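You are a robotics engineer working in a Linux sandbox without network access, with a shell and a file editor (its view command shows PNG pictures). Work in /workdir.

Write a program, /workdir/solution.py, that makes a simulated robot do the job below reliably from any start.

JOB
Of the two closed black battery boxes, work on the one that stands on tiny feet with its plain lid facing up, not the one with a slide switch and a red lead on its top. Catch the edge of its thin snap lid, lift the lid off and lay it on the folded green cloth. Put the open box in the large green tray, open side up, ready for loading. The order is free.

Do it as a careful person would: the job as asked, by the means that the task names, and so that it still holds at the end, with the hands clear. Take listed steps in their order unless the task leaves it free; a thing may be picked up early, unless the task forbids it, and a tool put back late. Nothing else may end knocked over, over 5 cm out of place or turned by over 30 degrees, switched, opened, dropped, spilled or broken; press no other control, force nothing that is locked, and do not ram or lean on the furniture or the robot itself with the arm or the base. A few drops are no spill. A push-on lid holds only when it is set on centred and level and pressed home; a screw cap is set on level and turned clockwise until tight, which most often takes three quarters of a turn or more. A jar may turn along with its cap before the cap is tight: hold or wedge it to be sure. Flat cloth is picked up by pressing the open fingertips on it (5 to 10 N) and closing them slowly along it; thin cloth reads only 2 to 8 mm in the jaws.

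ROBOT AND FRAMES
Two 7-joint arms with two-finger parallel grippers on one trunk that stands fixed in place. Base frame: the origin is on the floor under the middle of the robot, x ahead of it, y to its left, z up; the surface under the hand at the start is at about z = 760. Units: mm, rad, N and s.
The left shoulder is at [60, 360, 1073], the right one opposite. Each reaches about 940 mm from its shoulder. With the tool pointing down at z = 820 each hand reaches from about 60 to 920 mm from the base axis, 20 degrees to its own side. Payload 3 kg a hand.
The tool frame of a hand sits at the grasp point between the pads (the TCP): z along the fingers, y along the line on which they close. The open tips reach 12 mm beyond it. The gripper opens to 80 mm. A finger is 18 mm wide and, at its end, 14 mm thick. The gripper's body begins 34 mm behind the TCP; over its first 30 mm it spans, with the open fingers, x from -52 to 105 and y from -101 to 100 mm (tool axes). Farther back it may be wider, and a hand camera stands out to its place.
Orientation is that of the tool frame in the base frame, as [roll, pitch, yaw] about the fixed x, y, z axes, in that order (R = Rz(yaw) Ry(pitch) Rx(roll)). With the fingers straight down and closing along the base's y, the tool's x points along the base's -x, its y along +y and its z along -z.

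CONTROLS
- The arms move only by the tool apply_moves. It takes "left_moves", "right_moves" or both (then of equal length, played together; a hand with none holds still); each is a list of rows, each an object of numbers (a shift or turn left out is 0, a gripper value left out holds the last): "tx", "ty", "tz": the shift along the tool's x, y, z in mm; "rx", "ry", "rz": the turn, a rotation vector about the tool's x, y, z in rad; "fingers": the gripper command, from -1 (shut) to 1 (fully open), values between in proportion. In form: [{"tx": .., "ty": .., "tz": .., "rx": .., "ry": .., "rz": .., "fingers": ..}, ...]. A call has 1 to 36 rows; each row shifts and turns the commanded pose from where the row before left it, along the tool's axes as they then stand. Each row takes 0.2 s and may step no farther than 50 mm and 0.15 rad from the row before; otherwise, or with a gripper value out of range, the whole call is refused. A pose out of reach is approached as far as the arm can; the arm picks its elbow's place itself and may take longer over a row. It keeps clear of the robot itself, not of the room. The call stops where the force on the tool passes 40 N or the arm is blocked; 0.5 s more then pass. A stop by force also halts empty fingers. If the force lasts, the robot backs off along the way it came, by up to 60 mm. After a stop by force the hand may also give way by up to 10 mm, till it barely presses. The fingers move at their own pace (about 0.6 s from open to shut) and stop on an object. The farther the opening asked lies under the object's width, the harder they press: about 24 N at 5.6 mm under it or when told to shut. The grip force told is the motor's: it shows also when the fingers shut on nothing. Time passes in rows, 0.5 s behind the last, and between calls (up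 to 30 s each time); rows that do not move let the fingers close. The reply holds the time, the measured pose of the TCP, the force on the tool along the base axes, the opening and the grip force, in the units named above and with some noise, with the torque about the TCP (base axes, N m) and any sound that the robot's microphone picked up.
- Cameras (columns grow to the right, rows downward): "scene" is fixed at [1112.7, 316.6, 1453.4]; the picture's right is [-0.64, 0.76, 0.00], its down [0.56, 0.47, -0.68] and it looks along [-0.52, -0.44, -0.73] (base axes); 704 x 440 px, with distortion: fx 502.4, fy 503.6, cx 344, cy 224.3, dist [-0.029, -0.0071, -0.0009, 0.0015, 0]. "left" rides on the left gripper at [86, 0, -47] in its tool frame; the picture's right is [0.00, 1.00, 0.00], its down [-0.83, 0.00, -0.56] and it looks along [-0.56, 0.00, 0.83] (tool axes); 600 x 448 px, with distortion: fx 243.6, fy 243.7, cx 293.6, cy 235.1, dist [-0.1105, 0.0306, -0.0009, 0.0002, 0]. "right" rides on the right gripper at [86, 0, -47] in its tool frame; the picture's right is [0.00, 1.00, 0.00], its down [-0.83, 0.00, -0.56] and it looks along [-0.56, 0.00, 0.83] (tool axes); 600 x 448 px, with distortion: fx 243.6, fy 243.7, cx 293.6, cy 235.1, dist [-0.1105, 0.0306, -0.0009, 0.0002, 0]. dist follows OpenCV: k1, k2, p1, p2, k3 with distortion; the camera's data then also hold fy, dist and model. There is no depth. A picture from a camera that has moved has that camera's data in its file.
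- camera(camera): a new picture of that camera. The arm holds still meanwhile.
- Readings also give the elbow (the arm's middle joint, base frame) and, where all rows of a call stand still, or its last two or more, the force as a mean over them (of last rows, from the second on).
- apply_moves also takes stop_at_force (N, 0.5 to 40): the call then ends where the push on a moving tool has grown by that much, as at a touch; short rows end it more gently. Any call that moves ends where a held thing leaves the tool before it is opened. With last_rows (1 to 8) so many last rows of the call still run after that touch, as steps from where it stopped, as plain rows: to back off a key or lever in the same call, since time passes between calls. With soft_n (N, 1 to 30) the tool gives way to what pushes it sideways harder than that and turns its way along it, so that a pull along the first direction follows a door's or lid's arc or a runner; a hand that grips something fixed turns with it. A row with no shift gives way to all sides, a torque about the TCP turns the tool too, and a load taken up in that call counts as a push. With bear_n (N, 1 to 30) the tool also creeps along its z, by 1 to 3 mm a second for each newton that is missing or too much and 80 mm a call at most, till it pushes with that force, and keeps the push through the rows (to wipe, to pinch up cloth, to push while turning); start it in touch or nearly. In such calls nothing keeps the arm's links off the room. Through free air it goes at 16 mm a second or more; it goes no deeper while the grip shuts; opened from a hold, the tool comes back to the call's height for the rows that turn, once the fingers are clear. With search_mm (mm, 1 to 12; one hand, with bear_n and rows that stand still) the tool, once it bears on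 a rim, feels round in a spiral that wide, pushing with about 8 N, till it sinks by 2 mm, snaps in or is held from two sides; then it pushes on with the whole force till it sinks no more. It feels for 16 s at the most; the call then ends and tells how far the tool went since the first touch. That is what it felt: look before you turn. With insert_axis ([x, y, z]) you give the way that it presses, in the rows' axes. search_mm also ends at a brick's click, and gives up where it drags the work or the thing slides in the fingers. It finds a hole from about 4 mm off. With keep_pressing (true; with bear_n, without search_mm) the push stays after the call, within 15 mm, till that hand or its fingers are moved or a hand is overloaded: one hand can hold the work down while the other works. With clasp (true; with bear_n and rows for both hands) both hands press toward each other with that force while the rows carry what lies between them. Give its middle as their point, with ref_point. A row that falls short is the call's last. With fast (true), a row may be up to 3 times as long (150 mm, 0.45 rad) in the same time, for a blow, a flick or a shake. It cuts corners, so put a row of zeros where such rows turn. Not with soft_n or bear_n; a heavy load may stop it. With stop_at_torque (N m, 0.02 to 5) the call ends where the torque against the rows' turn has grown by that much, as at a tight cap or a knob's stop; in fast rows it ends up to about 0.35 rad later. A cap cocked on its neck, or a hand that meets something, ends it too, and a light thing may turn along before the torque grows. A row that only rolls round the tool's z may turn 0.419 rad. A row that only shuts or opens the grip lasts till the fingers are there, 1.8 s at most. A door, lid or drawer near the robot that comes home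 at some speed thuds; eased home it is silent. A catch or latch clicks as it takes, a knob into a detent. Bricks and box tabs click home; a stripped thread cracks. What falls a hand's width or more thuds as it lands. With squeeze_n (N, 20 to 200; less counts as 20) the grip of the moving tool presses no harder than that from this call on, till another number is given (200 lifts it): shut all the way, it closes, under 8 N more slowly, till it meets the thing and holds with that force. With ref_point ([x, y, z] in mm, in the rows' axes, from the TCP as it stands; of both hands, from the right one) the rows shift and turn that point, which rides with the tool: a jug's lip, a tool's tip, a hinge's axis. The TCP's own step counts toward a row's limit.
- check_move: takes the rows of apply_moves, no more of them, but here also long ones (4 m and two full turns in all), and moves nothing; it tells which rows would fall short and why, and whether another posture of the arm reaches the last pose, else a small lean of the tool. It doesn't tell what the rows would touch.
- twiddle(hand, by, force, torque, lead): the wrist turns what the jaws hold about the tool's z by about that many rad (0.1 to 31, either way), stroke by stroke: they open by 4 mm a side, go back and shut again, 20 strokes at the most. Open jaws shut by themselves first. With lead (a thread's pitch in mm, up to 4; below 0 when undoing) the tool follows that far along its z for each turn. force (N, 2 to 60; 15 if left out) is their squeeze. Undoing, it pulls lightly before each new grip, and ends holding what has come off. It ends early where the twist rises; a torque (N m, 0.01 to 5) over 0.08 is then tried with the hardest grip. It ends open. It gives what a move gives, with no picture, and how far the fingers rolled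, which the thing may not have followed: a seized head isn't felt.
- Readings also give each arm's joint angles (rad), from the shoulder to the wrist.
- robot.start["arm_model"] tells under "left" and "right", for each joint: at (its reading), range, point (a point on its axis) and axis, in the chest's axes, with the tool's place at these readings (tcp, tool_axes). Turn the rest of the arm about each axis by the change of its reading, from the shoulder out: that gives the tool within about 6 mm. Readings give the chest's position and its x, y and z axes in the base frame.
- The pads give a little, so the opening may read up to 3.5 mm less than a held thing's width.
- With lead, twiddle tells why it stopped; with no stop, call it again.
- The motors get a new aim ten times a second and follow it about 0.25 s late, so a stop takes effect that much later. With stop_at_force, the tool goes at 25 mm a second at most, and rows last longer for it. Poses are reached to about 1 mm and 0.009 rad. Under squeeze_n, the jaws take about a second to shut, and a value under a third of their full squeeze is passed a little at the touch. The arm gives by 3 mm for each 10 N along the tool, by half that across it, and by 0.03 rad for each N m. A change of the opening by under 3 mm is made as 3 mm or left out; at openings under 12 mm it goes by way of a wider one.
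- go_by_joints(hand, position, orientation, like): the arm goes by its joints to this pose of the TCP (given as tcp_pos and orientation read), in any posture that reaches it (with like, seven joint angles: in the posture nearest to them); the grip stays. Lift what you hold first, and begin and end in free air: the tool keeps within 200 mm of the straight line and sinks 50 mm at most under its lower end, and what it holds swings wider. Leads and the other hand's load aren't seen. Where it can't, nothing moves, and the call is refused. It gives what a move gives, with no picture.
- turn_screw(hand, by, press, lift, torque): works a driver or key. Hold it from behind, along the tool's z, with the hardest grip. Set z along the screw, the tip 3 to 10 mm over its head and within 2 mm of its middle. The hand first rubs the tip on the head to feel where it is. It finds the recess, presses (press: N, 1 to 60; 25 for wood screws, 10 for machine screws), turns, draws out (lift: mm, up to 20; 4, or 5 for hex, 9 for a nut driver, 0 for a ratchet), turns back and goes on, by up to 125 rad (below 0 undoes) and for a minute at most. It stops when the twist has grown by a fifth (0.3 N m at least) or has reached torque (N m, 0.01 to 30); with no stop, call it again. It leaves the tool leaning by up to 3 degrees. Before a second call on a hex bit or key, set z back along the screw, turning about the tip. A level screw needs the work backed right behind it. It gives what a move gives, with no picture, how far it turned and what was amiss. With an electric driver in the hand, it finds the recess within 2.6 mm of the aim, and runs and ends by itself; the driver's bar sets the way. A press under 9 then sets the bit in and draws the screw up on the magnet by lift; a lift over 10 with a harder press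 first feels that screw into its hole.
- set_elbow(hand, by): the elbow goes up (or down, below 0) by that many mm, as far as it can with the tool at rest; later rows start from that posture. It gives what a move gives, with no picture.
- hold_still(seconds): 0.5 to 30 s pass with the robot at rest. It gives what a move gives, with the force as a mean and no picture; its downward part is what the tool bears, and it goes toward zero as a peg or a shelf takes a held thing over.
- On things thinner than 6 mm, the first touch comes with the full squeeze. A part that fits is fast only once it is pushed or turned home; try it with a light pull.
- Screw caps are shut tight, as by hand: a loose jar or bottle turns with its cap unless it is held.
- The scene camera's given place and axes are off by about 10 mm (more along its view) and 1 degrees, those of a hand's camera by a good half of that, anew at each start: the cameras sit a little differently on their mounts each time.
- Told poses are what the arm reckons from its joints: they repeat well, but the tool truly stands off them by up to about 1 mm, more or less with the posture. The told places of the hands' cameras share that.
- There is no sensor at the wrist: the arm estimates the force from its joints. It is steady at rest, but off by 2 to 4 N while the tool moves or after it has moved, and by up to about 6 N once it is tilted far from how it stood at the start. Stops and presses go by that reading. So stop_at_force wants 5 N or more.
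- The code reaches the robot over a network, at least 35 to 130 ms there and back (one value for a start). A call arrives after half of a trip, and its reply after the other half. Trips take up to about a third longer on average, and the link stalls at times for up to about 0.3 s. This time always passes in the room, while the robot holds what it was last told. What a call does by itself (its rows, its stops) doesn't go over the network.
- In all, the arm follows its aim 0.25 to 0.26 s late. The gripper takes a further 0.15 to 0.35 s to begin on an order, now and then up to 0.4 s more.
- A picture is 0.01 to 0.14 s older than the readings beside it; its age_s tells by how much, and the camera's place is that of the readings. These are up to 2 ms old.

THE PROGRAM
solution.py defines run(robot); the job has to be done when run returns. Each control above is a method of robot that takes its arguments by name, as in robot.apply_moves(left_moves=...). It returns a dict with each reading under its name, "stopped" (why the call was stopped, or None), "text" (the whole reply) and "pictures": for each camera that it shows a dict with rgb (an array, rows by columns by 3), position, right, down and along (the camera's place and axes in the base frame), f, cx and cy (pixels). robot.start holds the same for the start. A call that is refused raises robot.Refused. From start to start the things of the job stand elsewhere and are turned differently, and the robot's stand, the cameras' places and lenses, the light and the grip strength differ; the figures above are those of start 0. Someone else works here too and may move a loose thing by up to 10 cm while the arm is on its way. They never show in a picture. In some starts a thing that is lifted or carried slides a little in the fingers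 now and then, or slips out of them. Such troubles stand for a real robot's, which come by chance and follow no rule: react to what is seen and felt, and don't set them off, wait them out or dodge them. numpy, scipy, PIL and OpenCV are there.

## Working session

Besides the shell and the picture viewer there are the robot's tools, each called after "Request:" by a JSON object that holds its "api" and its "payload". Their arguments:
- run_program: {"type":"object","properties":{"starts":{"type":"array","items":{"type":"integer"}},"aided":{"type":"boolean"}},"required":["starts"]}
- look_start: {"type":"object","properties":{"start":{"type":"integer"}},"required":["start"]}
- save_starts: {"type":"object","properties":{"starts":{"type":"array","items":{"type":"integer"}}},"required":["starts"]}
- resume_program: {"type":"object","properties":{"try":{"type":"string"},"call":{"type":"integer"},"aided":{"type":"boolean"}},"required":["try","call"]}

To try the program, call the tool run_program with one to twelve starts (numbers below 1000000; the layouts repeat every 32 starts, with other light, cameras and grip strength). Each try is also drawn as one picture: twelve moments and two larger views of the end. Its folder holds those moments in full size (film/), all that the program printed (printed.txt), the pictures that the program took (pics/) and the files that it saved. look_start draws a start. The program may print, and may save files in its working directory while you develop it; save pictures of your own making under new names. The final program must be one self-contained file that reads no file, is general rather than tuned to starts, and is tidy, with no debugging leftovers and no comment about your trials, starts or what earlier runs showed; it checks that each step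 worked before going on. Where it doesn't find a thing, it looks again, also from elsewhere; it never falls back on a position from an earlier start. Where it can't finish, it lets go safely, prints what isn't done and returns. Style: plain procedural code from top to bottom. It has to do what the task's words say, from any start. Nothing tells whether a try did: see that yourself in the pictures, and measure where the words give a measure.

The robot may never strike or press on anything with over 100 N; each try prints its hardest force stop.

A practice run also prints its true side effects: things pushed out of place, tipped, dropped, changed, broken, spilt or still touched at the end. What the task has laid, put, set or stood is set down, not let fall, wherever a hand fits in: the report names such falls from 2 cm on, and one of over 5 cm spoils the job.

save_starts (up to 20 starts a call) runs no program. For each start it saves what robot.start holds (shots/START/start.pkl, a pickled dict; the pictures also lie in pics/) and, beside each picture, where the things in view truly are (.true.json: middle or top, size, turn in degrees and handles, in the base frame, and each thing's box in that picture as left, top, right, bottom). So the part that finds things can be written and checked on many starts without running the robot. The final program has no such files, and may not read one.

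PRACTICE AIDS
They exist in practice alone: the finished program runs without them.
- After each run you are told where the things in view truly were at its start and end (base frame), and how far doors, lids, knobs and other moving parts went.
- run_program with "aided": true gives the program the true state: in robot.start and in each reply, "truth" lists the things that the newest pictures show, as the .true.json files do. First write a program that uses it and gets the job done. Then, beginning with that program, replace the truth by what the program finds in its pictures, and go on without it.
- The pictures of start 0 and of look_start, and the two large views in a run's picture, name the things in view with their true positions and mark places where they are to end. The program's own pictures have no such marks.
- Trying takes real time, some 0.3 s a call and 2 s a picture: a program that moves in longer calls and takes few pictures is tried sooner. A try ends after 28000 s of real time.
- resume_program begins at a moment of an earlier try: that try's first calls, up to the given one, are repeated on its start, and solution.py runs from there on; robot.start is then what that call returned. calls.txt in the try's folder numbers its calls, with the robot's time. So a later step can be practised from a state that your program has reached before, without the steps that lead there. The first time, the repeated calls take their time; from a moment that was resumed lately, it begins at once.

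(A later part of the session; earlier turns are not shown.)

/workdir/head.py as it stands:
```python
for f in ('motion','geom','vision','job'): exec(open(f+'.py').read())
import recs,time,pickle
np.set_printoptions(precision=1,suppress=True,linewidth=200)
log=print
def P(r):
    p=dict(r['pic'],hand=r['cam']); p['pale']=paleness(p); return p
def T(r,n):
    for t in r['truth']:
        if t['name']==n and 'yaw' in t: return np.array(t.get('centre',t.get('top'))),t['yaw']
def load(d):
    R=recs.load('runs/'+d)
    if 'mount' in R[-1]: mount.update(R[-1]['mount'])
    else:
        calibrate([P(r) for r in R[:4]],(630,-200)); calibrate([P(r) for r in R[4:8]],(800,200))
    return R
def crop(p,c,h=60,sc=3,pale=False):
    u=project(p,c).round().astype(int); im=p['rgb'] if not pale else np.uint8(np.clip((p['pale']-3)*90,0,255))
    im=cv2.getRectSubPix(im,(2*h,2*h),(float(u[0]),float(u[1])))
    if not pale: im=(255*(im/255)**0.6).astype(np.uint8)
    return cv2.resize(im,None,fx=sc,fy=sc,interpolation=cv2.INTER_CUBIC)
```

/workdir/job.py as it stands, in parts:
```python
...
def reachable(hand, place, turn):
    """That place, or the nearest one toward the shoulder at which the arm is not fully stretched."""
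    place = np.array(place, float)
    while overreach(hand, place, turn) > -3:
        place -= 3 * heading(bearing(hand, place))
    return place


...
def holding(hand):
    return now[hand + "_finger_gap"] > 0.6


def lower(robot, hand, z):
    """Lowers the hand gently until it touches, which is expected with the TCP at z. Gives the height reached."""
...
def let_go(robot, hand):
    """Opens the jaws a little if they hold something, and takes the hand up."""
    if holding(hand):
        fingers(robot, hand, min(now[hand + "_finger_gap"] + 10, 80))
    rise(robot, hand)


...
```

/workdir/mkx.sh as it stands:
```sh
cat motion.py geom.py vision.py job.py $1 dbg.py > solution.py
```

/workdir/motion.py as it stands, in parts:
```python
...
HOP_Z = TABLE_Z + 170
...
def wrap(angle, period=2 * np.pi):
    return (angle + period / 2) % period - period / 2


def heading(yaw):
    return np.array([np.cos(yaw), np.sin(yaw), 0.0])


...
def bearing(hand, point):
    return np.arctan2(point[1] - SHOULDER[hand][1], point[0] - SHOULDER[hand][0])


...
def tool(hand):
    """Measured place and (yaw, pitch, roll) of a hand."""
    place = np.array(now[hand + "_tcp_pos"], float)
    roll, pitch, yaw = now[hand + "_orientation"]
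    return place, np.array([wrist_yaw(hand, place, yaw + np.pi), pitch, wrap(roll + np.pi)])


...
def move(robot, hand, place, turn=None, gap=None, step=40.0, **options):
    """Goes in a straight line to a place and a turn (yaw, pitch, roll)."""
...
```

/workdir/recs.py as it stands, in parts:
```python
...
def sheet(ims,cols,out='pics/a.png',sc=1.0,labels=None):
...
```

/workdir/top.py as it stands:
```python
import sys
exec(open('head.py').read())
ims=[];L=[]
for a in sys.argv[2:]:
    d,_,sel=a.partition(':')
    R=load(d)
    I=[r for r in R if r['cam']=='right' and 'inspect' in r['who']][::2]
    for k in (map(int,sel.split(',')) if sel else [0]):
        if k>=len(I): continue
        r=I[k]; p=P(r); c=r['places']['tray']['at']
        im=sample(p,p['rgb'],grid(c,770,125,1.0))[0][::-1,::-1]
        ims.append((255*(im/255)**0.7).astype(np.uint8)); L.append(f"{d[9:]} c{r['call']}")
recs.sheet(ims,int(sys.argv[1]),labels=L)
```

View /workdir/pics/a.png

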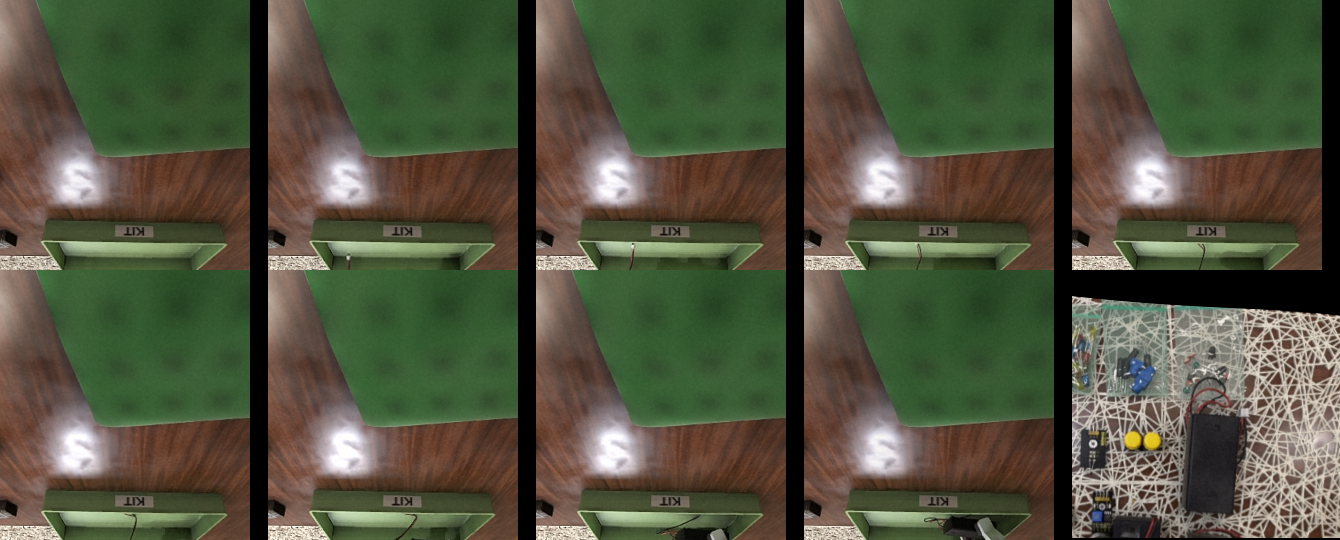

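```bash
cd /workdir; grep -E 'PIC.*lift_lid|pinch|  lift' runs/031_start34/log.txt | sed -E "s/  pinch /p /; s/ False//; s/PIC [0-9]+ r //; s/, /,/g" | tr '\n' '|' | sed 's/|\([0-9]* lift_lid\/hover\)/\n\1/g' | cut -c1-900; for s in 31 32 33 35 56 57 60 61 62; do echo $s $(grep -E 'PIC.*lift_lid/hover' runs/031_start$s/log.txt | head -1| cut -d' ' -f6-) $(grep -E 'PIC.*inspect' runs/031_start$s/log.txt | grep "'box'," | tail -1| cut -d' ' -f6-12); done
```

```text
47 lift_lid/hover ('box',[588,-92,772],178,4) ('box lid',[588,-92,782],177,4)|p 794.5 2.1 2.0 2.4 32.4 True|56 lift_lid ('box',[588,-92,772],178,2) ('box lid',[588,-93,782],177,2)|58 lift_lid ('box',[588,-92,798],178,2) ('box lid',[588,-92,808],177,2)|  lift 44 -1 32.4|p 794.5 1.3 1.3 1.2 32.4|p 794.5 1.9 1.6 1.6 32.4|p 794.5 2.3 2.4 2.4 32.4|p 794.5 2.7 2.7 2.7 32.4|p 794.5 3.1 2.7 2.8 32.4|p 794.5 2.0 2.1 1.7 32.4|p 794.5 3.4 3.5 3.5 32.4|p 794.5 1.7 1.6 1.5 32.4|p 794.5 2.5 2.5 2.5 32.4|p 794.5 2.9 3.0 3.0 32.4|p 794.5 3.8 3.9 4.0 32.4|p 794.5 4.3 3.9 3.9 32.4|165 lift_lid ('box',[588,-93,772],178,1) ('box lid',[588,-93,782],177,1)|167 lift_lid ('box',[589,-94,797],178,1) ('box lid',[589,-94,807],177,1)|  lift 43 0 32.4
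178 lift_lid/hover ('box',[588,-94,772],178,2) ('box lid',[588,-94,782],177,2)|p 794.6 2.1 2.4 2.4 32.4|p 794.6 1.9 1.9 1.9 32.4|p 794.6 2.3 2.3 2.3 32.4|p 794.6 2.7 2.6 2.6 32.4|p 794.6 3.1 3.1 3.1 32.4|p 794.6 2.0 2.4 2.4 32.4|p 794.6 3.4 3.3 3.2 32.4|p 794.6 1.7 1.6 1.6 32.4|p 794.6 2.5 2.4 2.4 32.4|p 794.6 2.9 2.9 2.9 32.4|p 794.6 3.8 3.7 3.7 32.4|p 794.6 4.3 4.3 4.3 32.4|297 lift_lid ('box',[588,-95,772],177,2) ('box lid',[588,-95,782],177,2)|299 lift_lid ('box',[588,-94,799],177,1) ('box lid',[588,-95,808],177,1)|  lift 43 0 32.4
310 lift_lid/hover ('box',[588,-95,772],176,2) ('box lid',[588,-95,782],176,2)|p 794.4 2.1 1.8 1.8 32.4|p 794.4 1.9 1.8 1.9 32.4|p 794.4 2.3 2.7 2.7 32.4|p 794.4 2.7 2.7 2.8 32.4|p 794.4 3.1 3.6 3.3 32.4|p 794.4 2.0 2.0 2.0 32.4|p 794.4 3.4 3.3 3.3 32.4|p 794.4 1.7 1.8 1.9 32.4|p 794.4 2.5 2.4 2.5 32.4|p 794.4 2.9 3.0 3.0 32.4|p 794.4 3.8 3.7 3.6 32.4|p 794.4 4.3 3.8 4.6 32.4|401 lift_lid ('box',[588,-97,772],176,2) ('box lid',[588,-97,782],175,2)|403 lift_lid ('box',[589,-97,798],176,2) ('box lid',[589,-97,808],175,2)|  lift 45 0 32.4
414 lift_lid/hover ('box',[588,-97,772],176,2) ('box lid',[588,-97,782],175,2)|p 794.5 2.1 2.2 2.2 32.4|p 794.5 1.9 2.0 2.2 32.4|p 794.5 2.3 2.2 2.1 32.4|p 794.5 2.7 2.6 2.6 32.4|p 794.5 3.1 3.0 3.1 32.4|p 794.5 2.0 2.2 2.2 32.4|p 794.5 3.4 3.4 3.3 32.4|p 794.5 1.7 1.6 1.6 32.4|p 794.5 2.5 2.4 2.4 32.4|p 794.5 2.9 2.8 2.9 32.4|p 794.5 3.8 3.7 3.6 32.4|p 794.5 4.3 4.4 4.3 32.4|524 lift_lid ('box',[589,-98,772],175,2) ('box lid',[589,-98,782],174,2)|526 lift_lid ('box',[588,-98,798],175,2) ('box lid',[588,-98,808],174,2)|  lift 43 1 32.4
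537 lift_lid/hover ('box',[589,-99,772],175,2) ('box lid',[589,-99,782],174,2)|p 794.6 2.1 2.1 2.1 32.4|p 794.6 1.9 1.8 1.9 32.4|p 794.6 2.3 2.4 2.5 32.4|p 794.6 2.7 2.6 2.5 32.4|p 794.6 3.1 2.6 3.1 32.4|p 794.6 2.0 2.1 2.1 32.4|p 794.6 3.4 3.5 3.4 32.4|p 794.6 1.7 1.7 1.6 32.4|p 794.6 2.5 2.0 2.0 32.4|p 794.6 2.9 3.0 2.8 32.4|p 794.6 3.8 3.8 3.8 32.4|p 794.6 4.3 4.4 4.5 32.4|617 lift_lid ('box',[589,-101,772],174,2) ('box lid',[589,-101,782],174,2)|619 lift_lid ('box',[590,-101,798],175,2) ('box lid',[590,-101,808],174,2)|  lift 46 1 32.4
630 lift_lid/hover ('box',[589,-100,772],175,2) ('box lid',[589,-100,782],174,2)|p 794.6 2.1 2.0 2.0 32.4|p 794.6 1.9 2.0 1.8 32.4|p 794.6 2.3 2.2 2.0 32.4|p 794.6 2.7 2.6 2.7 32.4|p 794.6 3.1 3.0 3.0 32.4|p 794.6 2.0 2.0 2.0 32.4|p 794.6 3.4 3.3 3.3 32.4|p 794.6 1.7 1.6 1.7 32.4|p 794.6 2.5 2.4 2.3 32.4|p 794.6 2.9 3.1 3.2 32.4|p 794.6 3.8 3.9 4.0 32.4|p 794.6 4.3 4.4 4.3 32.4|715 lift_lid ('box',[589,-102,772],175,2) ('box lid',[589,-102,782],174,2)|717 lift_lid ('box',[589,-103,798],175,2) ('box lid',[589,-103,808],174,2)|  lift 46 0 32.4
728 lift_lid/hover ('box',[589,-102,772],174,2) ('box lid',[589,-102,782],174,2)|p 794.4 2.1 2.0 2.0 32.4|p 794.4 1.9 1.9 1.9 32.4|p 794.4 2.3 2.3 2.2 32.4|p 794.4 2.7 2.7 2.4 32.4|p 794.4 3.1 3.2 3.2 32.4|p 794.4 2.0 2.1 2.2 32.4|p 794.4 3.4 3.3 3.2 32.4|p 794.4 1.7 1.8 1.8 32.4|p 794.4 2.5 2.8 2.8 32.4|p 794.4 2.9 2.8 2.8 32.4|p 794.4 3.8 3.9 3.8 32.4|p 794.4 4.3 4.6 4.6 32.4|804 lift_lid ('box',[589,-104,772],174,2) ('box lid',[589,-104,782],173,2)|806 lift_lid ('box',[590,-103,798],174,2) ('box lid',[590,-103,808],173,2)|  lift 45 1 32.4
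817 lift_lid/hover ('box',[588,-103,772],173,2) ('box lid',[588,-103,782],173,2)|p 794.6 2.1 2.0 2.2 32.4|p 794.6 1.9 2.0 1.3 32.0 True|829 lift_lid ('box',[588,-103,772],174,1) ('box lid',[588,-103,781],173,1)|831 lift_lid ('box',[588,-103,772],174,2) ('box lid',[588,-104,806],173,2)|  lift 47 28 32.0|
31 ('box', [583, -39, 771], 179, 0) ('box lid', [583, -39, 782], 179, 0) ('box', [560, -36, 771], -158, 0) ('box
32 ('box', [669, -117, 772], -106, 4) ('box lid', [669, -117, 781], -106, 4) ('box', [671, -117, 772], -105, 2) ('box
33 ('box', [641, -96, 772], -110, 4) ('box lid', [642, -95, 782], -110, 4) ('box', [643, -96, 772], -111, 2) ('box
35 ('box', [603, -131, 772], -100, 5) ('box lid', [604, -130, 782], -100, 5) ('box', [605, -130, 772], -100, 4) ('box
56 ('box', [651, -118, 773], -97, 8) ('box lid', [651, -116, 783], -97, 8) ('box', [654, -116, 772], -97, 4) ('box
57 ('box', [597, -165, 772], -91, 5) ('box lid', [597, -164, 782], -91, 5) ('box', [598, -164, 772], -91, 5) ('box
60 ('box', [648, -147, 773], -131, 8) ('box lid', [650, -146, 784], -131, 8) ('box', [666, -130, 772], -144, 2) ('box
61 ('box', [606, -150, 771], 174, 0) ('box lid', [606, -150, 782], 174, 0) ('box', [605, -150, 771], 175, 0) ('box
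62 ('box', [631, -147, 773], 176, 6) ('box lid', [632, -147, 782], 176, 6) ('box', [625, -153, 774], 160, 5) ('box
```

```bash
cd /workdir && grep -E '^(5[6-9]|7[0-9]|9[0-9]|10[0-2]) |^  (plan|picked)' runs/031_start31/log.txt | sed -E 's/seek_(box|lid)\/sightings\///; s/, /,/g' | grep -vE 'inspect/travel|view' | cut -c1-150 | head -34; python3 top.py 5 031_start31:1,3,5,7,29
```

```text
56 r lift_lid 98.2 [582.8,-38.8,819.7] [-3.14,-0.005,-1.595] [-0.4,1.0,-0.5] g 32.0 23.1 
57 PIC 17 r lift_lid ('box',[584,-39,771],179,0) ('box lid',[583,-39,808],179,0)
58 r lay_lid/carry 99.9 [605.1,-148.0,820.5] [-3.14,-0.003,-1.594] [1.0,1.0,-0.9] g 0.0 17.5  the held thing left the tool; the commanded 
59 r lay_lid/let_go/rise 101.3 [605.4,-148.1,835.6] [-3.14,-0.003,-1.594] [0.7,0.6,-1.3] g 0.0 18.3 
  plan -0.8 [ 598.8 -118.   767. ] 89 31
72 r pick_lid/travel 121.9 [598.7,-117.8,835.9] [3.14,0.003,-1.583] [-2.1,-0.8,-1.3] g 41.9 0.0 
73 r pick_lid/lower 125.0 [599.1,-118.1,788.9] [3.14,0.003,-1.583] [-0.9,-0.1,-0.6] g 41.9 0.1 
74 r pick_lid/lower 128.2 [598.9,-117.9,774.6] [3.141,0.003,-1.585] [-1.5,0.0,2.7] g 41.8 0.1 
75 r pick_lid/fingers 129.4 [598.5,-118.0,774.6] [3.141,0.003,-1.585] [-0.6,0.2,2.6] g 31.1 18.1 
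  picked -4.4 31.1
76 r pick_lid 132.0 [598.9,-118.1,813.2] [3.135,-0.002,-1.574] [0.2,1.0,-1.3] g 31.1 17.6 
77 r lay_lid/carry 133.1 [608.9,-168.2,814.2] [3.136,-0.002,-1.574] [-0.7,1.4,-1.6] g 12.4 0.1  the held thing left the tool; the commanded 
78 r lay_lid/carry 135.5 [639.9,-319.7,814.4] [3.136,0.0,-1.574] [-0.4,1.3,-2.1] g 0.0 2.3 
79 r lay_lid/let_go/rise 136.9 [639.7,-319.2,835.4] [3.136,-0.002,-1.574] [-0.1,0.5,-1.7] g 0.0 1.9 
90 r travel 152.3 [651.5,-320.0,959.5] [-3.141,-0.178,3.14] [-1.1,0.7,-0.8] g 0.0 1.7 
91 PIC 29 r seek_lid/sightings ('box',[577,-43,771],-176,0) ('box lid',[616,-142,763],-5,180)
93 PIC 30 r inspect ('box',[577,-43,771],-176,0) ('box lid',[616,-142,763],-5,180)
95 PIC 31 r inspect ('box',[577,-43,771],-176,0) ('box lid',[616,-142,763],-5,180)
  plan -26.5 [ 617.5 -140.3  763.6] 84 32
98 r pick_lid/travel 163.8 [617.9,-140.3,835.5] [3.141,0.0,-1.672] [-0.7,0.3,-0.2] g 42.3 0.1 
99 r pick_lid/lower 166.2 [618.3,-139.6,800.4] [-3.14,0.0,-1.672] [-1.0,-0.4,0.2] g 42.3 0.0  the force on the tool changed by as much as 
100 r pick_lid/lower 167.5 [618.8,-139.5,800.3] [-3.136,0.001,-1.672] [-1.3,-0.2,0.2] g 42.3 0.0  the force on the tool changed by as much as 
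101 r pick_lid/lower 168.8 [618.5,-139.8,800.2] [-3.133,0.002,-1.672] [-1.8,-0.5,0.3] g 42.3 0.1  the force on the tool changed by as much as 
  plan -26.8 [ 618.7 -140.5  763.2] 84 32
  plan -26.7 [ 618.8 -140.1  763.5] 84 32
  plan -26.6 [ 620.1 -140.6  763.5] 84 32
  plan -26.7 [ 620.7 -140.   763.5] 84 32
  plan -26.8 [ 621.2 -139.6  763.5] 83 32
  plan -26.8 [ 623.  -139.5  763.5] 83 32
  plan -26.9 [ 623.4 -138.8  763.2] 83 32
  plan -26.9 [ 624.9 -138.5  763.2] 83 32
  plan -26.7 [ 625.5 -138.1  763.5] 83 32
  plan -27.2 [ 627.1 -137.6  763.2] 83 32
  plan -27.0 [ 627.9 -137.2  763.3] 83 32
```

View /workdir/pics/a.png

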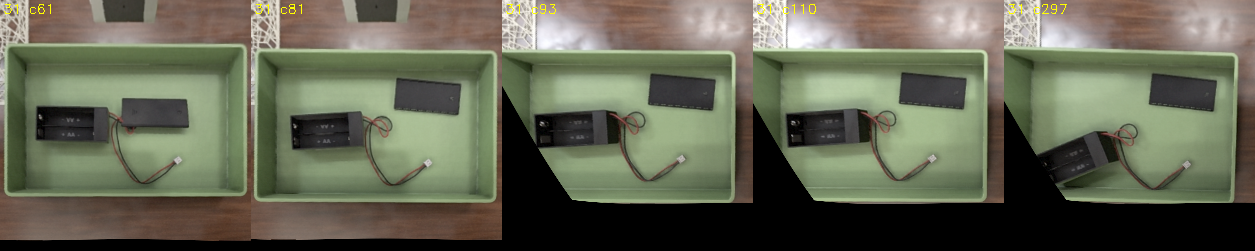

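```bash
cd /workdir && cat > /tmp/a.py <<'E'
exec(open('head.py').read())
import glob
R=recs.load(sorted(glob.glob('runs/*'))[-1])
ims=[r['pic']['rgb'][230:420,200:400][::-1,::-1] for r in R if r['cam']=='right']
recs.sheet(ims[:9],5,sc=1.35)
for r in R: print([(t['name'][-12:],t.get('centre')) for t in r['truth'] if 'footed battery box'==t['name']], end='')
E
python3 /tmp/a.py
```

```text
[(' battery box', [726.0, -85.0, 923.0])][(' battery box', [726.0, -85.0, 923.0])][(' battery box', [726.0, -85.0, 887.0])][(' battery box', [703.0, -89.0, 872.0])][(' battery box', [678.0, -93.0, 857.0])][(' battery box', [654.0, -98.0, 842.0])][(' battery box', [649.0, -99.0, 828.0])][(' battery box', [645.0, -99.0, 812.0])][(' battery box', [641.0, -100.0, 797.0])][(' battery box', [640.0, -100.0, 782.0])]
```

View /workdir/pics/a.png

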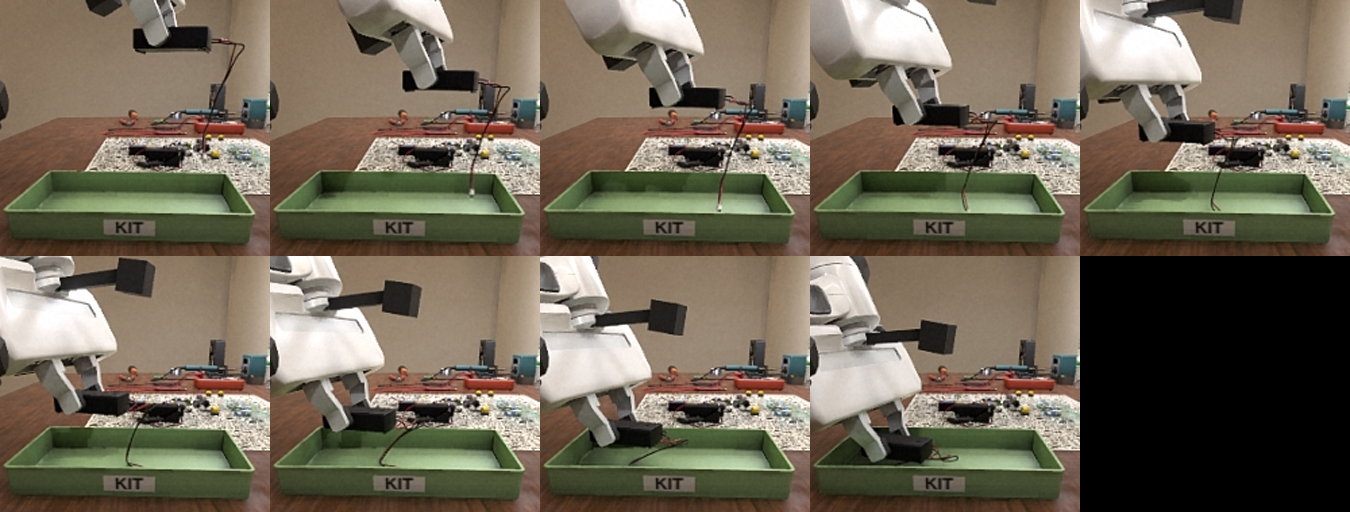

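```bash
cd /workdir
cat > x6.py <<'E'

def prepare(robot): pass
def work(robot):
    h='left'
    p0,t=tool(h); turn=(t[0],t[1])
    r=robot.camera(camera='left')
    tray=[q for q in r['truth'] if q['name']=='kit tray' and 'centre' in q][0]
    c=np.array([*tray['centre'][:2],0.0]); a=np.radians(tray['yaw'])
    toward=bearing('left',c)+np.radians(25); along=toward+wrap(a-toward,np.pi)
    lead=t[0]-np.pi; shift=10*heading(turn[0])
    goal=c-40*heading(along)-8*heading(lead)+shift
    s=np.array([*p0[:2],0.0])
    def plug():
        r=robot.camera(camera='left')
        q=[q for q in r['truth'] if q['name']=='footed box plug' and 'centre' in q]
        b=[q for q in r['truth'] if q['name']=='footed battery box' and 'centre' in q][0]
        if not q: return None
        d=np.array(q[0]['centre'])-b['centre']
        return int(d@heading(lead)),int(d@heading(lead+np.pi/2)),int(q[0]['centre'][2])
    A=[(0,895),(0.85,850),(1,805)]
    V=[('z810',[(0,810),(1,810)]),('A',A),('z830',[(0,830),(1,830)]),('A',A),('z795',[(0,795),(1,795)]),('A',A),('diag',[(0,840),(1,795)]),('A',A),('vert',[(1,930)])]
    for name,path in V:
        for f,z in path:
            move(robot,h,reachable(h,s+f*(goal-s)+[0,0,z],turn),turn,step=15)
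        move(robot,h,goal+[0,0,786],turn,step=5)
        log('RES',name,'->',plug())
        if not holding(h): return
        move(robot,h,goal+[0,0,HOP_Z],turn,step=25)
        move(robot,h,p0,turn,step=25)
        robot.hold_still(seconds=2)
    move(robot,h,goal+[0,0,790],turn,step=25); lower(robot,h,781); let_go(robot,h)
E
./mkx.sh x6.py
cat > sheet6.py <<'E'
exec(open('head.py').read())
import glob,sys
ims=[]
for d in sorted(glob.glob('runs/*'))[-int(sys.argv[1]):]:
    print(d,[l[4:].strip() for l in open(d+'/log.txt') if l.startswith('RES')])
    R=recs.load(d)[1:]
    ims+= [(255*(r['pic']['rgb'][0:300,150:450]/255)**0.7).astype(np.uint8) for r in R][:9]+[np.zeros((9,9,3),np.uint8)]*(9-len(R))
recs.sheet(ims,9,sc=0.48)
E
```

```text
(no output)
```

Request:
{"api": "resume_program", "payload": {"try": "031_start33", "call": 31, "aided": true}}

```text
start 33: the program ran to its end; ended at 194 s after 74 calls; force stops 0; side effects: none; picture: runs/033_start33/film.png
truly, at the start (base frame, mm): footed battery box middle [814.0, 123.0, 770.0], turned -94.0 degrees; folded cleaning cloth middle [651.0, -384.0, 770.0], turned 9.0 degrees; kit tray top [688.0, -105.0, 763.0], turned -3.0 degrees; kit tray middle [688.0, -105.0, 775.0], turned -3.0 degrees; red jumper pin middle [652.0, 277.0, 763.0], turned 162.0 degrees; purple nine volt battery middle [697.0, 216.0, 769.0], turned -89.0 degrees; alkaline battery middle [698.0, 239.0, 768.0], turned 3.0 degrees; alkaline battery middle [698.0, 253.0, 768.0], turned 3.0 degrees; red battery lead middle [715.0, 152.0, 771.0]; red jumper wire middle [665.0, 312.0, 762.0]; black battery lead middle [717.0, 154.0, 770.0]; red button cap middle [823.0, -273.0, 773.0], slid to -0.0 (shut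 0.0, open 0.0); barrel plug middle [700.0, 103.0, 766.0], turned 107.0 degrees; black jumper pin middle [680.0, 310.0, 763.0], turned -73.0 degrees; red jumper wire middle [679.0, 314.0, 762.0]; green button cap middle [831.0, -293.0, 773.0], slid to -0.0 (shut 0.0, open 0.0)
truly, at the end (base frame, mm): footed battery box middle [641.0, -100.0, 771.0], turned -109.0 degrees; folded cleaning cloth middle [651.0, -384.0, 770.0], turned 9.0 degrees; kit tray top [688.0, -105.0, 763.0], turned -3.0 degrees; propeller middle [508.0, -566.0, 804.0], turned to 0.0 degrees (shut 0.0, open 360.0); motor module middle [500.0, -560.0, 780.0], turned -90.0 degrees; lamp module middle [600.0, -560.0, 775.0], turned -90.0 degrees; red jumper pin middle [650.0, 371.0, 763.0], turned 106.0 degrees; red jumper wire middle [665.0, 312.0, 762.0]; red jumper pin middle [652.0, 277.0, 763.0], turned 162.0 degrees; black jumper wire middle [670.0, 353.0, 762.0]; black jumper pin middle [680.0, 310.0, 763.0], turned -73.0 degrees; red jumper wire middle [679.0, 314.0, 762.0]; orange jumper pin middle [687.0, 306.0, 763.0], turned -91.0 degrees; orange jumper wire middle [686.0, 354.0, 762.0]; green jumper pin middle [692.0, 312.0, 763.0], turned -82.0 degrees; green jumper wire middle [692.0, 358.0, 762.0]
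truly, parts that move: red button cap slides from 0 (shut) to 0 (open) mm: -0 at the start, -0 to -0 on the way, -0 at the end; green button cap slides from 0 (shut) to 0 (open) mm: -0 at the start, -0 to -0 on the way, -0 at the end; propeller turns from 0 (shut) to 360 (open) degrees: 0 at the start, 0 to 0 on the way, 0 at the end
Done: the open box stands in the tray and its lid lies on the cloth.
```

Request:
{"api": "resume_program", "payload": {"try": "031_start34", "call": 31, "aided": true}}

```text
start 34: the program ran to its end; ended at 189 s after 74 calls; force stops 0; side effects: none; picture: runs/034_start34/film.png
truly, at the start (base frame, mm): footed battery box middle [814.0, 123.0, 770.0], turned -94.0 degrees; folded cleaning cloth middle [627.0, -398.0, 770.0], turned 166.0 degrees; kit tray top [583.0, -140.0, 763.0], turned -90.0 degrees; red jumper wire middle [665.0, 312.0, 762.0]; red jumper wire middle [679.0, 314.0, 762.0]; black jumper wire middle [670.0, 353.0, 762.0]; alkaline battery middle [698.0, 253.0, 768.0], turned 3.0 degrees; orange jumper wire middle [686.0, 354.0, 762.0]; kit tray middle [583.0, -140.0, 775.0], turned -90.0 degrees; alkaline battery middle [698.0, 239.0, 768.0], turned 3.0 degrees; green jumper wire middle [692.0, 358.0, 762.0]; white jumper wire middle [698.0, 353.0, 762.0]; purple nine volt battery middle [697.0, 216.0, 769.0], turned -89.0 degrees; blue jumper wire middle [705.0, 358.0, 762.0]; yellow jumper wire middle [711.0, 348.0, 762.0]; microphone board middle [747.0, 251.0, 766.0], turned -90.0 degrees
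truly, at the end (base frame, mm): footed battery box middle [584.0, -93.0, 771.0], turned 177.0 degrees; folded cleaning cloth middle [627.0, -398.0, 770.0], turned 166.0 degrees; kit tray top [583.0, -140.0, 763.0], turned -90.0 degrees; propeller middle [508.0, -566.0, 804.0], turned to 0.0 degrees (shut 0.0, open 360.0); motor module middle [500.0, -560.0, 780.0], turned -90.0 degrees; lamp module middle [600.0, -560.0, 775.0], turned -90.0 degrees; red jumper wire middle [665.0, 312.0, 762.0]; red jumper wire middle [679.0, 314.0, 762.0]; alkaline battery middle [698.0, 253.0, 768.0], turned 3.0 degrees; yellow jumper wire middle [711.0, 348.0, 762.0]; alkaline battery middle [698.0, 239.0, 768.0], turned 3.0 degrees; purple nine volt battery middle [697.0, 216.0, 769.0], turned -89.0 degrees; voltmeter module middle [700.0, -560.0, 771.0], turned -90.0 degrees; microphone board middle [747.0, 251.0, 766.0], turned -90.0 degrees; line sensor middle [782.0, 318.0, 765.0], turned -83.0 degrees; red battery lead middle [715.0, 152.0, 771.0]
truly, parts that move: red button cap slides from 0 (shut) to 0 (open) mm: -0 at the start, -0 to -0 on the way, -0 at the end; green button cap slides from 0 (shut) to 0 (open) mm: -0 at the start, -0 to -0 on the way, -0 at the end; blue button cap slides from 0 (shut) to 0 (open) mm: -0 at the start, -0 to -0 on the way, -0 at the end; propeller turns from 0 (shut) to 360 (open) degrees: 0 at the start, 0 to 0 on the way, 0 at the end; yellow button cap slides from 0 (shut) to 0 (open) mm: -0 at the start, -0 to -0 on the way, -0 at the end
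Done: the open box stands in the tray and its lid lies on the cloth.
```

```bash
cd /workdir; python3 sheet6.py 2
```

```text
runs/033_start33 ['z810 -> (35, -21, 764)', 'A -> (33, -12, 764)', 'z830 -> (88, 9, 766)', 'A -> (41, -3, 765)', 'z795 -> (33, -2, 765)', 'A -> (41, -6, 765)', 'diag -> (116, 26, 765)', 'A -> (45, -1, 765)', 'vert -> (35, -8, 764)']
runs/034_start34 ['z810 -> None', 'A -> (31, 4, 765)', 'z830 -> (91, 3, 766)', 'A -> (36, 2, 765)', 'z795 -> (15, 23, 765)', 'A -> (35, 1, 765)', 'diag -> (116, 12, 765)', 'A -> (39, 3, 765)', 'vert -> (30, 1, 765)']
```

View /workdir/pics/a.png

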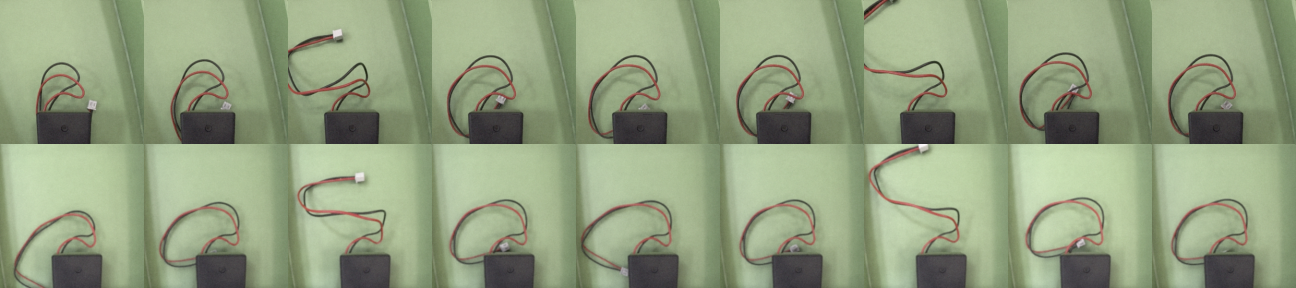

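```bash
cd /workdir
python3 - <<'E'
s=open('x6.py').read()
a=s.index("    V=["); b=s.index("    for name,path")
s=s[:a]+"    V=[('840-805',[(0,840),(1,805)]),('A',A),('850-805',[(0,850),(1,805)]),('A',A),('830-800',[(0,830),(1,800)]),('A',A),('short',[(0.4,930),(0.4,838),(1,812)]),('A',A),('838-820',[(0,838),(1,820)])]\n"+s[b:]
open('x6.py','w').write(s)
E
./mkx.sh x6.py
```

```text
(no output)
```

Request:
{"api": "resume_program", "payload": {"try": "031_start62", "call": 31, "aided": true}}

```text
start 62: the program ran to its end; ended at 185 s after 77 calls; force stops 0; side effects: box a tipped; picture: runs/035_start62/film.png
truly, at the start (base frame, mm): footed battery box middle [864.0, 73.0, 770.0], turned -94.0 degrees; folded cleaning cloth middle [660.0, -418.0, 770.0], turned -86.0 degrees; kit tray top [633.0, -190.0, 763.0], turned -90.0 degrees; kit tray middle [633.0, -190.0, 775.0], turned -90.0 degrees; red jumper wire middle [715.0, 262.0, 762.0]; black jumper wire middle [720.0, 303.0, 762.0]; red jumper wire middle [729.0, 264.0, 762.0]; black jumper pin middle [713.0, 347.0, 763.0], turned 99.0 degrees; orange jumper wire middle [736.0, 304.0, 762.0]; alkaline battery middle [748.0, 203.0, 768.0], turned 3.0 degrees; green jumper wire middle [742.0, 308.0, 762.0]; alkaline battery middle [748.0, 189.0, 768.0], turned 3.0 degrees; white jumper wire middle [748.0, 303.0, 762.0]; orange jumper pin middle [734.0, 351.0, 763.0], turned 94.0 degrees; purple nine volt battery middle [747.0, 166.0, 769.0], turned -89.0 degrees; blue jumper wire middle [755.0, 308.0, 762.0]
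truly, at the end (base frame, mm): footed battery box middle [620.0, -175.0, 796.0], turned -139.0 degrees; folded cleaning cloth middle [660.0, -418.0, 770.0], turned -86.0 degrees; kit tray top [630.0, -193.0, 764.0], turned -91.0 degrees; propeller middle [558.0, -616.0, 804.0], turned to 0.0 degrees (shut 0.0, open 360.0); motor module middle [550.0, -610.0, 780.0], turned -90.0 degrees; footed battery box lid middle [645.0, -387.0, 781.0], turned 179.0 degrees; black jumper pin middle [713.0, 347.0, 763.0], turned 99.0 degrees; lamp module middle [650.0, -610.0, 775.0], turned -90.0 degrees; black jumper wire middle [720.0, 303.0, 762.0]; red jumper wire middle [715.0, 262.0, 762.0]; orange jumper pin middle [734.0, 351.0, 763.0], turned 94.0 degrees; orange jumper wire middle [736.0, 304.0, 762.0]; red jumper wire middle [729.0, 264.0, 762.0]; green jumper wire middle [742.0, 308.0, 762.0]; green jumper pin middle [747.0, 354.0, 763.0], turned 81.0 degrees; white jumper wire middle [748.0, 303.0, 762.0]
truly, parts that move: propeller turns from 0 (shut) to 360 (open) degrees: 0 at the start, 0 to 0 on the way, 0 at the end; yellow button cap slides from 0 (shut) to 0 (open) mm: -0 at the start, -0 to -0 on the way, -0 at the end; red button cap slides from 0 (shut) to 0 (open) mm: -0 at the start, -0 to -0 on the way, -0 at the end; green button cap slides from 0 (shut) to 0 (open) mm: -0 at the start, -0 to -0 on the way, -0 at the end
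Done: the open box stands in the tray and its lid lies on the cloth.
```

Request:
{"api": "resume_program", "payload": {"try": "031_start57", "call": 31, "aided": true}}

```text
start 57: the program ran to its end; ended at 196 s after 76 calls; force stops 0; side effects: none; picture: runs/036_start57/film.png
truly, at the start (base frame, mm): footed battery box middle [814.0, 123.0, 770.0], turned -94.0 degrees; folded cleaning cloth middle [653.0, -385.0, 770.0], turned -62.0 degrees; kit tray top [617.0, -128.0, 763.0], turned -109.0 degrees; purple nine volt battery middle [697.0, 216.0, 769.0], turned -89.0 degrees; alkaline battery middle [698.0, 239.0, 768.0], turned 3.0 degrees; alkaline battery middle [698.0, 253.0, 768.0], turned 3.0 degrees; red jumper wire middle [665.0, 312.0, 762.0]; kit tray middle [617.0, -128.0, 775.0], turned -109.0 degrees; black jumper pin middle [680.0, 310.0, 763.0], turned -73.0 degrees; red battery lead middle [715.0, 152.0, 771.0]; red jumper wire middle [679.0, 314.0, 762.0]; black battery lead middle [717.0, 154.0, 770.0]; orange jumper pin middle [687.0, 306.0, 763.0], turned -91.0 degrees; barrel plug middle [700.0, 103.0, 766.0], turned 105.0 degrees; white jumper pin middle [698.0, 306.0, 763.0], turned -79.0 degrees; black jumper wire middle [670.0, 353.0, 762.0]
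truly, at the end (base frame, mm): footed battery box middle [597.0, -168.0, 772.0], turned -92.0 degrees; folded cleaning cloth middle [653.0, -385.0, 770.0], turned -62.0 degrees; kit tray top [617.0, -128.0, 763.0], turned -109.0 degrees; propeller middle [508.0, -566.0, 804.0], turned to 0.0 degrees (shut 0.0, open 360.0); motor module middle [500.0, -560.0, 780.0], turned -90.0 degrees; lamp module middle [600.0, -560.0, 775.0], turned -90.0 degrees; red jumper wire middle [665.0, 312.0, 762.0]; black jumper wire middle [670.0, 353.0, 762.0]; black jumper pin middle [680.0, 310.0, 763.0], turned -73.0 degrees; red jumper wire middle [679.0, 314.0, 762.0]; orange jumper pin middle [687.0, 306.0, 763.0], turned -91.0 degrees; white jumper pin middle [698.0, 306.0, 763.0], turned -79.0 degrees; blue jumper pin middle [701.0, 312.0, 763.0], turned -77.0 degrees; alkaline battery middle [698.0, 253.0, 768.0], turned 3.0 degrees; yellow jumper pin middle [709.0, 295.0, 763.0], turned -73.0 degrees; alkaline battery middle [698.0, 239.0, 768.0], turned 3.0 degrees
truly, parts that move: red button cap slides from 0 (shut) to 0 (open) mm: -0 at the start, -0 to -0 on the way, -0 at the end; green button cap slides from 0 (shut) to 0 (open) mm: -0 at the start, -0 to -0 on the way, -0 at the end; blue button cap slides from 0 (shut) to 0 (open) mm: -0 at the start, -0 to -0 on the way, -0 at the end; propeller turns from 0 (shut) to 360 (open) degrees: 0 at the start, 0 to 0 on the way, 0 at the end; yellow button cap slides from 0 (shut) to 0 (open) mm: -0 at the start, -0 to -0 on the way, -0 at the end
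Done: the open box stands in the tray and its lid lies on the cloth.
```

```bash
cd /workdir; python3 sheet6.py 2; sed -n 2,5p runs/035*/log.txt | cut -c1-90;  sed -n 2,5p runs/036*/log.txt | cut -c1-90
```

```text
runs/035_start62 ['840-805 -> (74, -4, 765)', 'A -> (50, -3, 765)', '850-805 -> (18, 26, 765)', 'A -> (38, 8, 765)', '830-800 -> (89, 11, 766)', 'A -> (67, 3, 766)', 'short -> (63, 12, 765)', 'A -> (46, 22, 765)', '838-820 -> (76, 35, 764)']
runs/036_start57 ['840-805 -> (1, 2, 764)', 'A -> (16, -7, 764)', '850-805 -> (3, 8, 765)', 'A -> (14, -6, 764)', '830-800 -> (-11, 17, 765)', 'A -> (14, -7, 764)', 'short -> (8, 0, 764)', 'A -> (11, -7, 764)', '838-820 -> (-3, 7, 764)']
2 l work 53.9 [656.2, -205.5, 879.1] [-3.14, -0.44, -1.573] [0.4, 0.5, 0.5] g 32.6 29.3 
3 l work 56.5 [632.7, -131.9, 805.6] [-3.142, -0.429, -1.578] [-0.5, 1.7, 2.4] g 32.6 29.6
4 l work 58.2 [632.9, -132.5, 785.6] [-3.14, -0.433, -1.585] [-1.6, -0.7, -0.7] g 32.6 28.
5 PIC 1 l plug ('box', [632, -146, 779], 179, 0) ('box lid', [632, -145, 788], 179, 0)
2 l work 55.8 [579.3, -55.8, 840.5] [3.137, -0.433, -0.015] [1.3, -0.3, 1.3] g 32.8 36.0 
3 l work 58.4 [585.5, -165.1, 805.1] [3.142, -0.442, -0.017] [1.9, -0.6, -0.6] g 32.8 36.4
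4 l work 60.2 [586.1, -165.6, 785.9] [-3.142, -0.44, -0.026] [0.9, -0.4, 1.8] g 32.8 35.9 
5 PIC 1 l plug ('box', [597, -166, 778], -92, 1) ('box lid', [597, -166, 787], -92, 1)
```

View /workdir/pics/a.png

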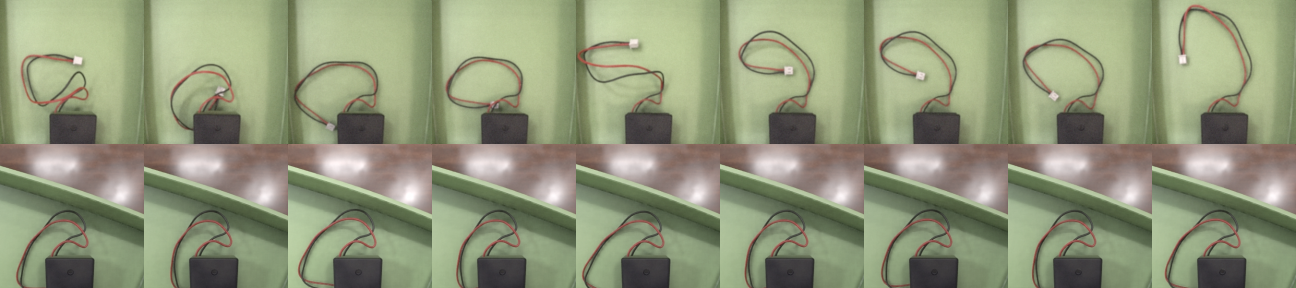

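```bash
cd /workdir
tail -22 runs/035_start62/log.txt | cut -c1-170; grep heard runs/035_start62/log.txt | cut -c1-170; ls runs/035_start62/film
```

```text
57 l work 151.2 [633.4, -132.2, 805.3] [3.14, -0.426, -1.58] [-0.5, 0.4, -0.1] g 32.6 29.2 
58 l work 152.9 [633.3, -131.4, 786.5] [3.136, -0.443, -1.577] [0.7, 0.8, 4.6] g 32.6 29.3 
59 PIC 8 l plug ('box', [633, -143, 775], 179, 6) ('box lid', [633, -145, 790], 179, 1)
RES A -> (46, 22, 765)
60 l work 155.2 [632.2, -133.5, 929.2] [-3.14, -0.429, -1.578] [0.4, 1.6, -0.3] g 32.6 28.9 
61 l work 157.0 [657.3, -205.7, 930.6] [-3.14, -0.431, -1.583] [-1.6, 0.3, 2.0] g 32.6 28.8 
63 l work 160.5 [656.9, -205.1, 911.3] [-3.14, -0.433, -1.583] [0.0, -1.4, -0.4] g 32.6 28.8 
64 l work 163.1 [632.2, -131.9, 820.0] [-3.14, -0.433, -1.574] [-0.8, 0.4, 0.5] g 32.6 28.9 
65 l work 165.4 [633.0, -131.8, 787.0] [-3.142, -0.433, -1.581] [0.6, 2.4, 0.2] g 32.6 29.3 
66 PIC 9 l plug ('box', [632, -144, 775], 179, 7) ('box lid', [632, -145, 790], 179, 0)
RES 838-820 -> (76, 35, 764)
67 l work 167.7 [632.9, -132.4, 930.3] [-3.142, -0.433, -1.581] [2.1, 0.1, 0.4] g 32.6 29.2 
68 l work 169.5 [658.0, -205.8, 930.7] [-3.142, -0.431, -1.583] [-1.4, -0.5, 1.0] g 32.6 29.4 
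70 l work 174.4 [632.1, -132.6, 790.0] [-3.142, -0.431, -1.576] [1.4, 0.0, 0.2] g 32.6 28.6 
71 l lower 175.6 [632.8, -132.3, 791.1] [-3.141, -0.431, -1.578] [1.0, 0.8, 0.5] g 32.6 29.4 
72 l lower 176.6 [632.8, -132.3, 790.1] [3.14, -0.43, -1.576] [-0.1, 0.4, 2.9] g 32.6 28.9  the force on the tool changed by as much as 
73 l lower 178.0 [632.3, -132.2, 789.4] [3.14, -0.43, -1.576] [-0.6, -1.1, 3.9] g 32.4 29.0  the force on the tool changed by as much as 
74 l let_go/fingers 179.0 [633.0, -132.9, 789.3] [3.14, -0.43, -1.576] [-0.4, -0.5, 2.1] g 42.5 0.1 
75 l let_go/rise 180.7 [632.5, -132.5, 835.4] [3.14, -0.43, -1.576] [0.3, 0.4, 0.2] g 42.5 0.1 
PRINT Done: the open box stands in the tray and its lid lies on the cloth.
76 l rest 184.3 [539.6, 330.7, 997.9] [3.138, -0.442, -0.072] [-0.2, -0.8, 0.1] g 42.5 0.0 
77 r rest 185.4 [500.5, -499.9, 999.7] [-3.138, -0.175, -3.138] [-1.1, 0.2, -1.9] g 79.9 0.0 
00_0s.png
01_13s.png
02_34s.png
03_45s.png
04_65s.png
05_76s.png
06_95s.png
07_107s.png
08_127s.png
09_143s.png
10_169s.png
11_185s.png
```

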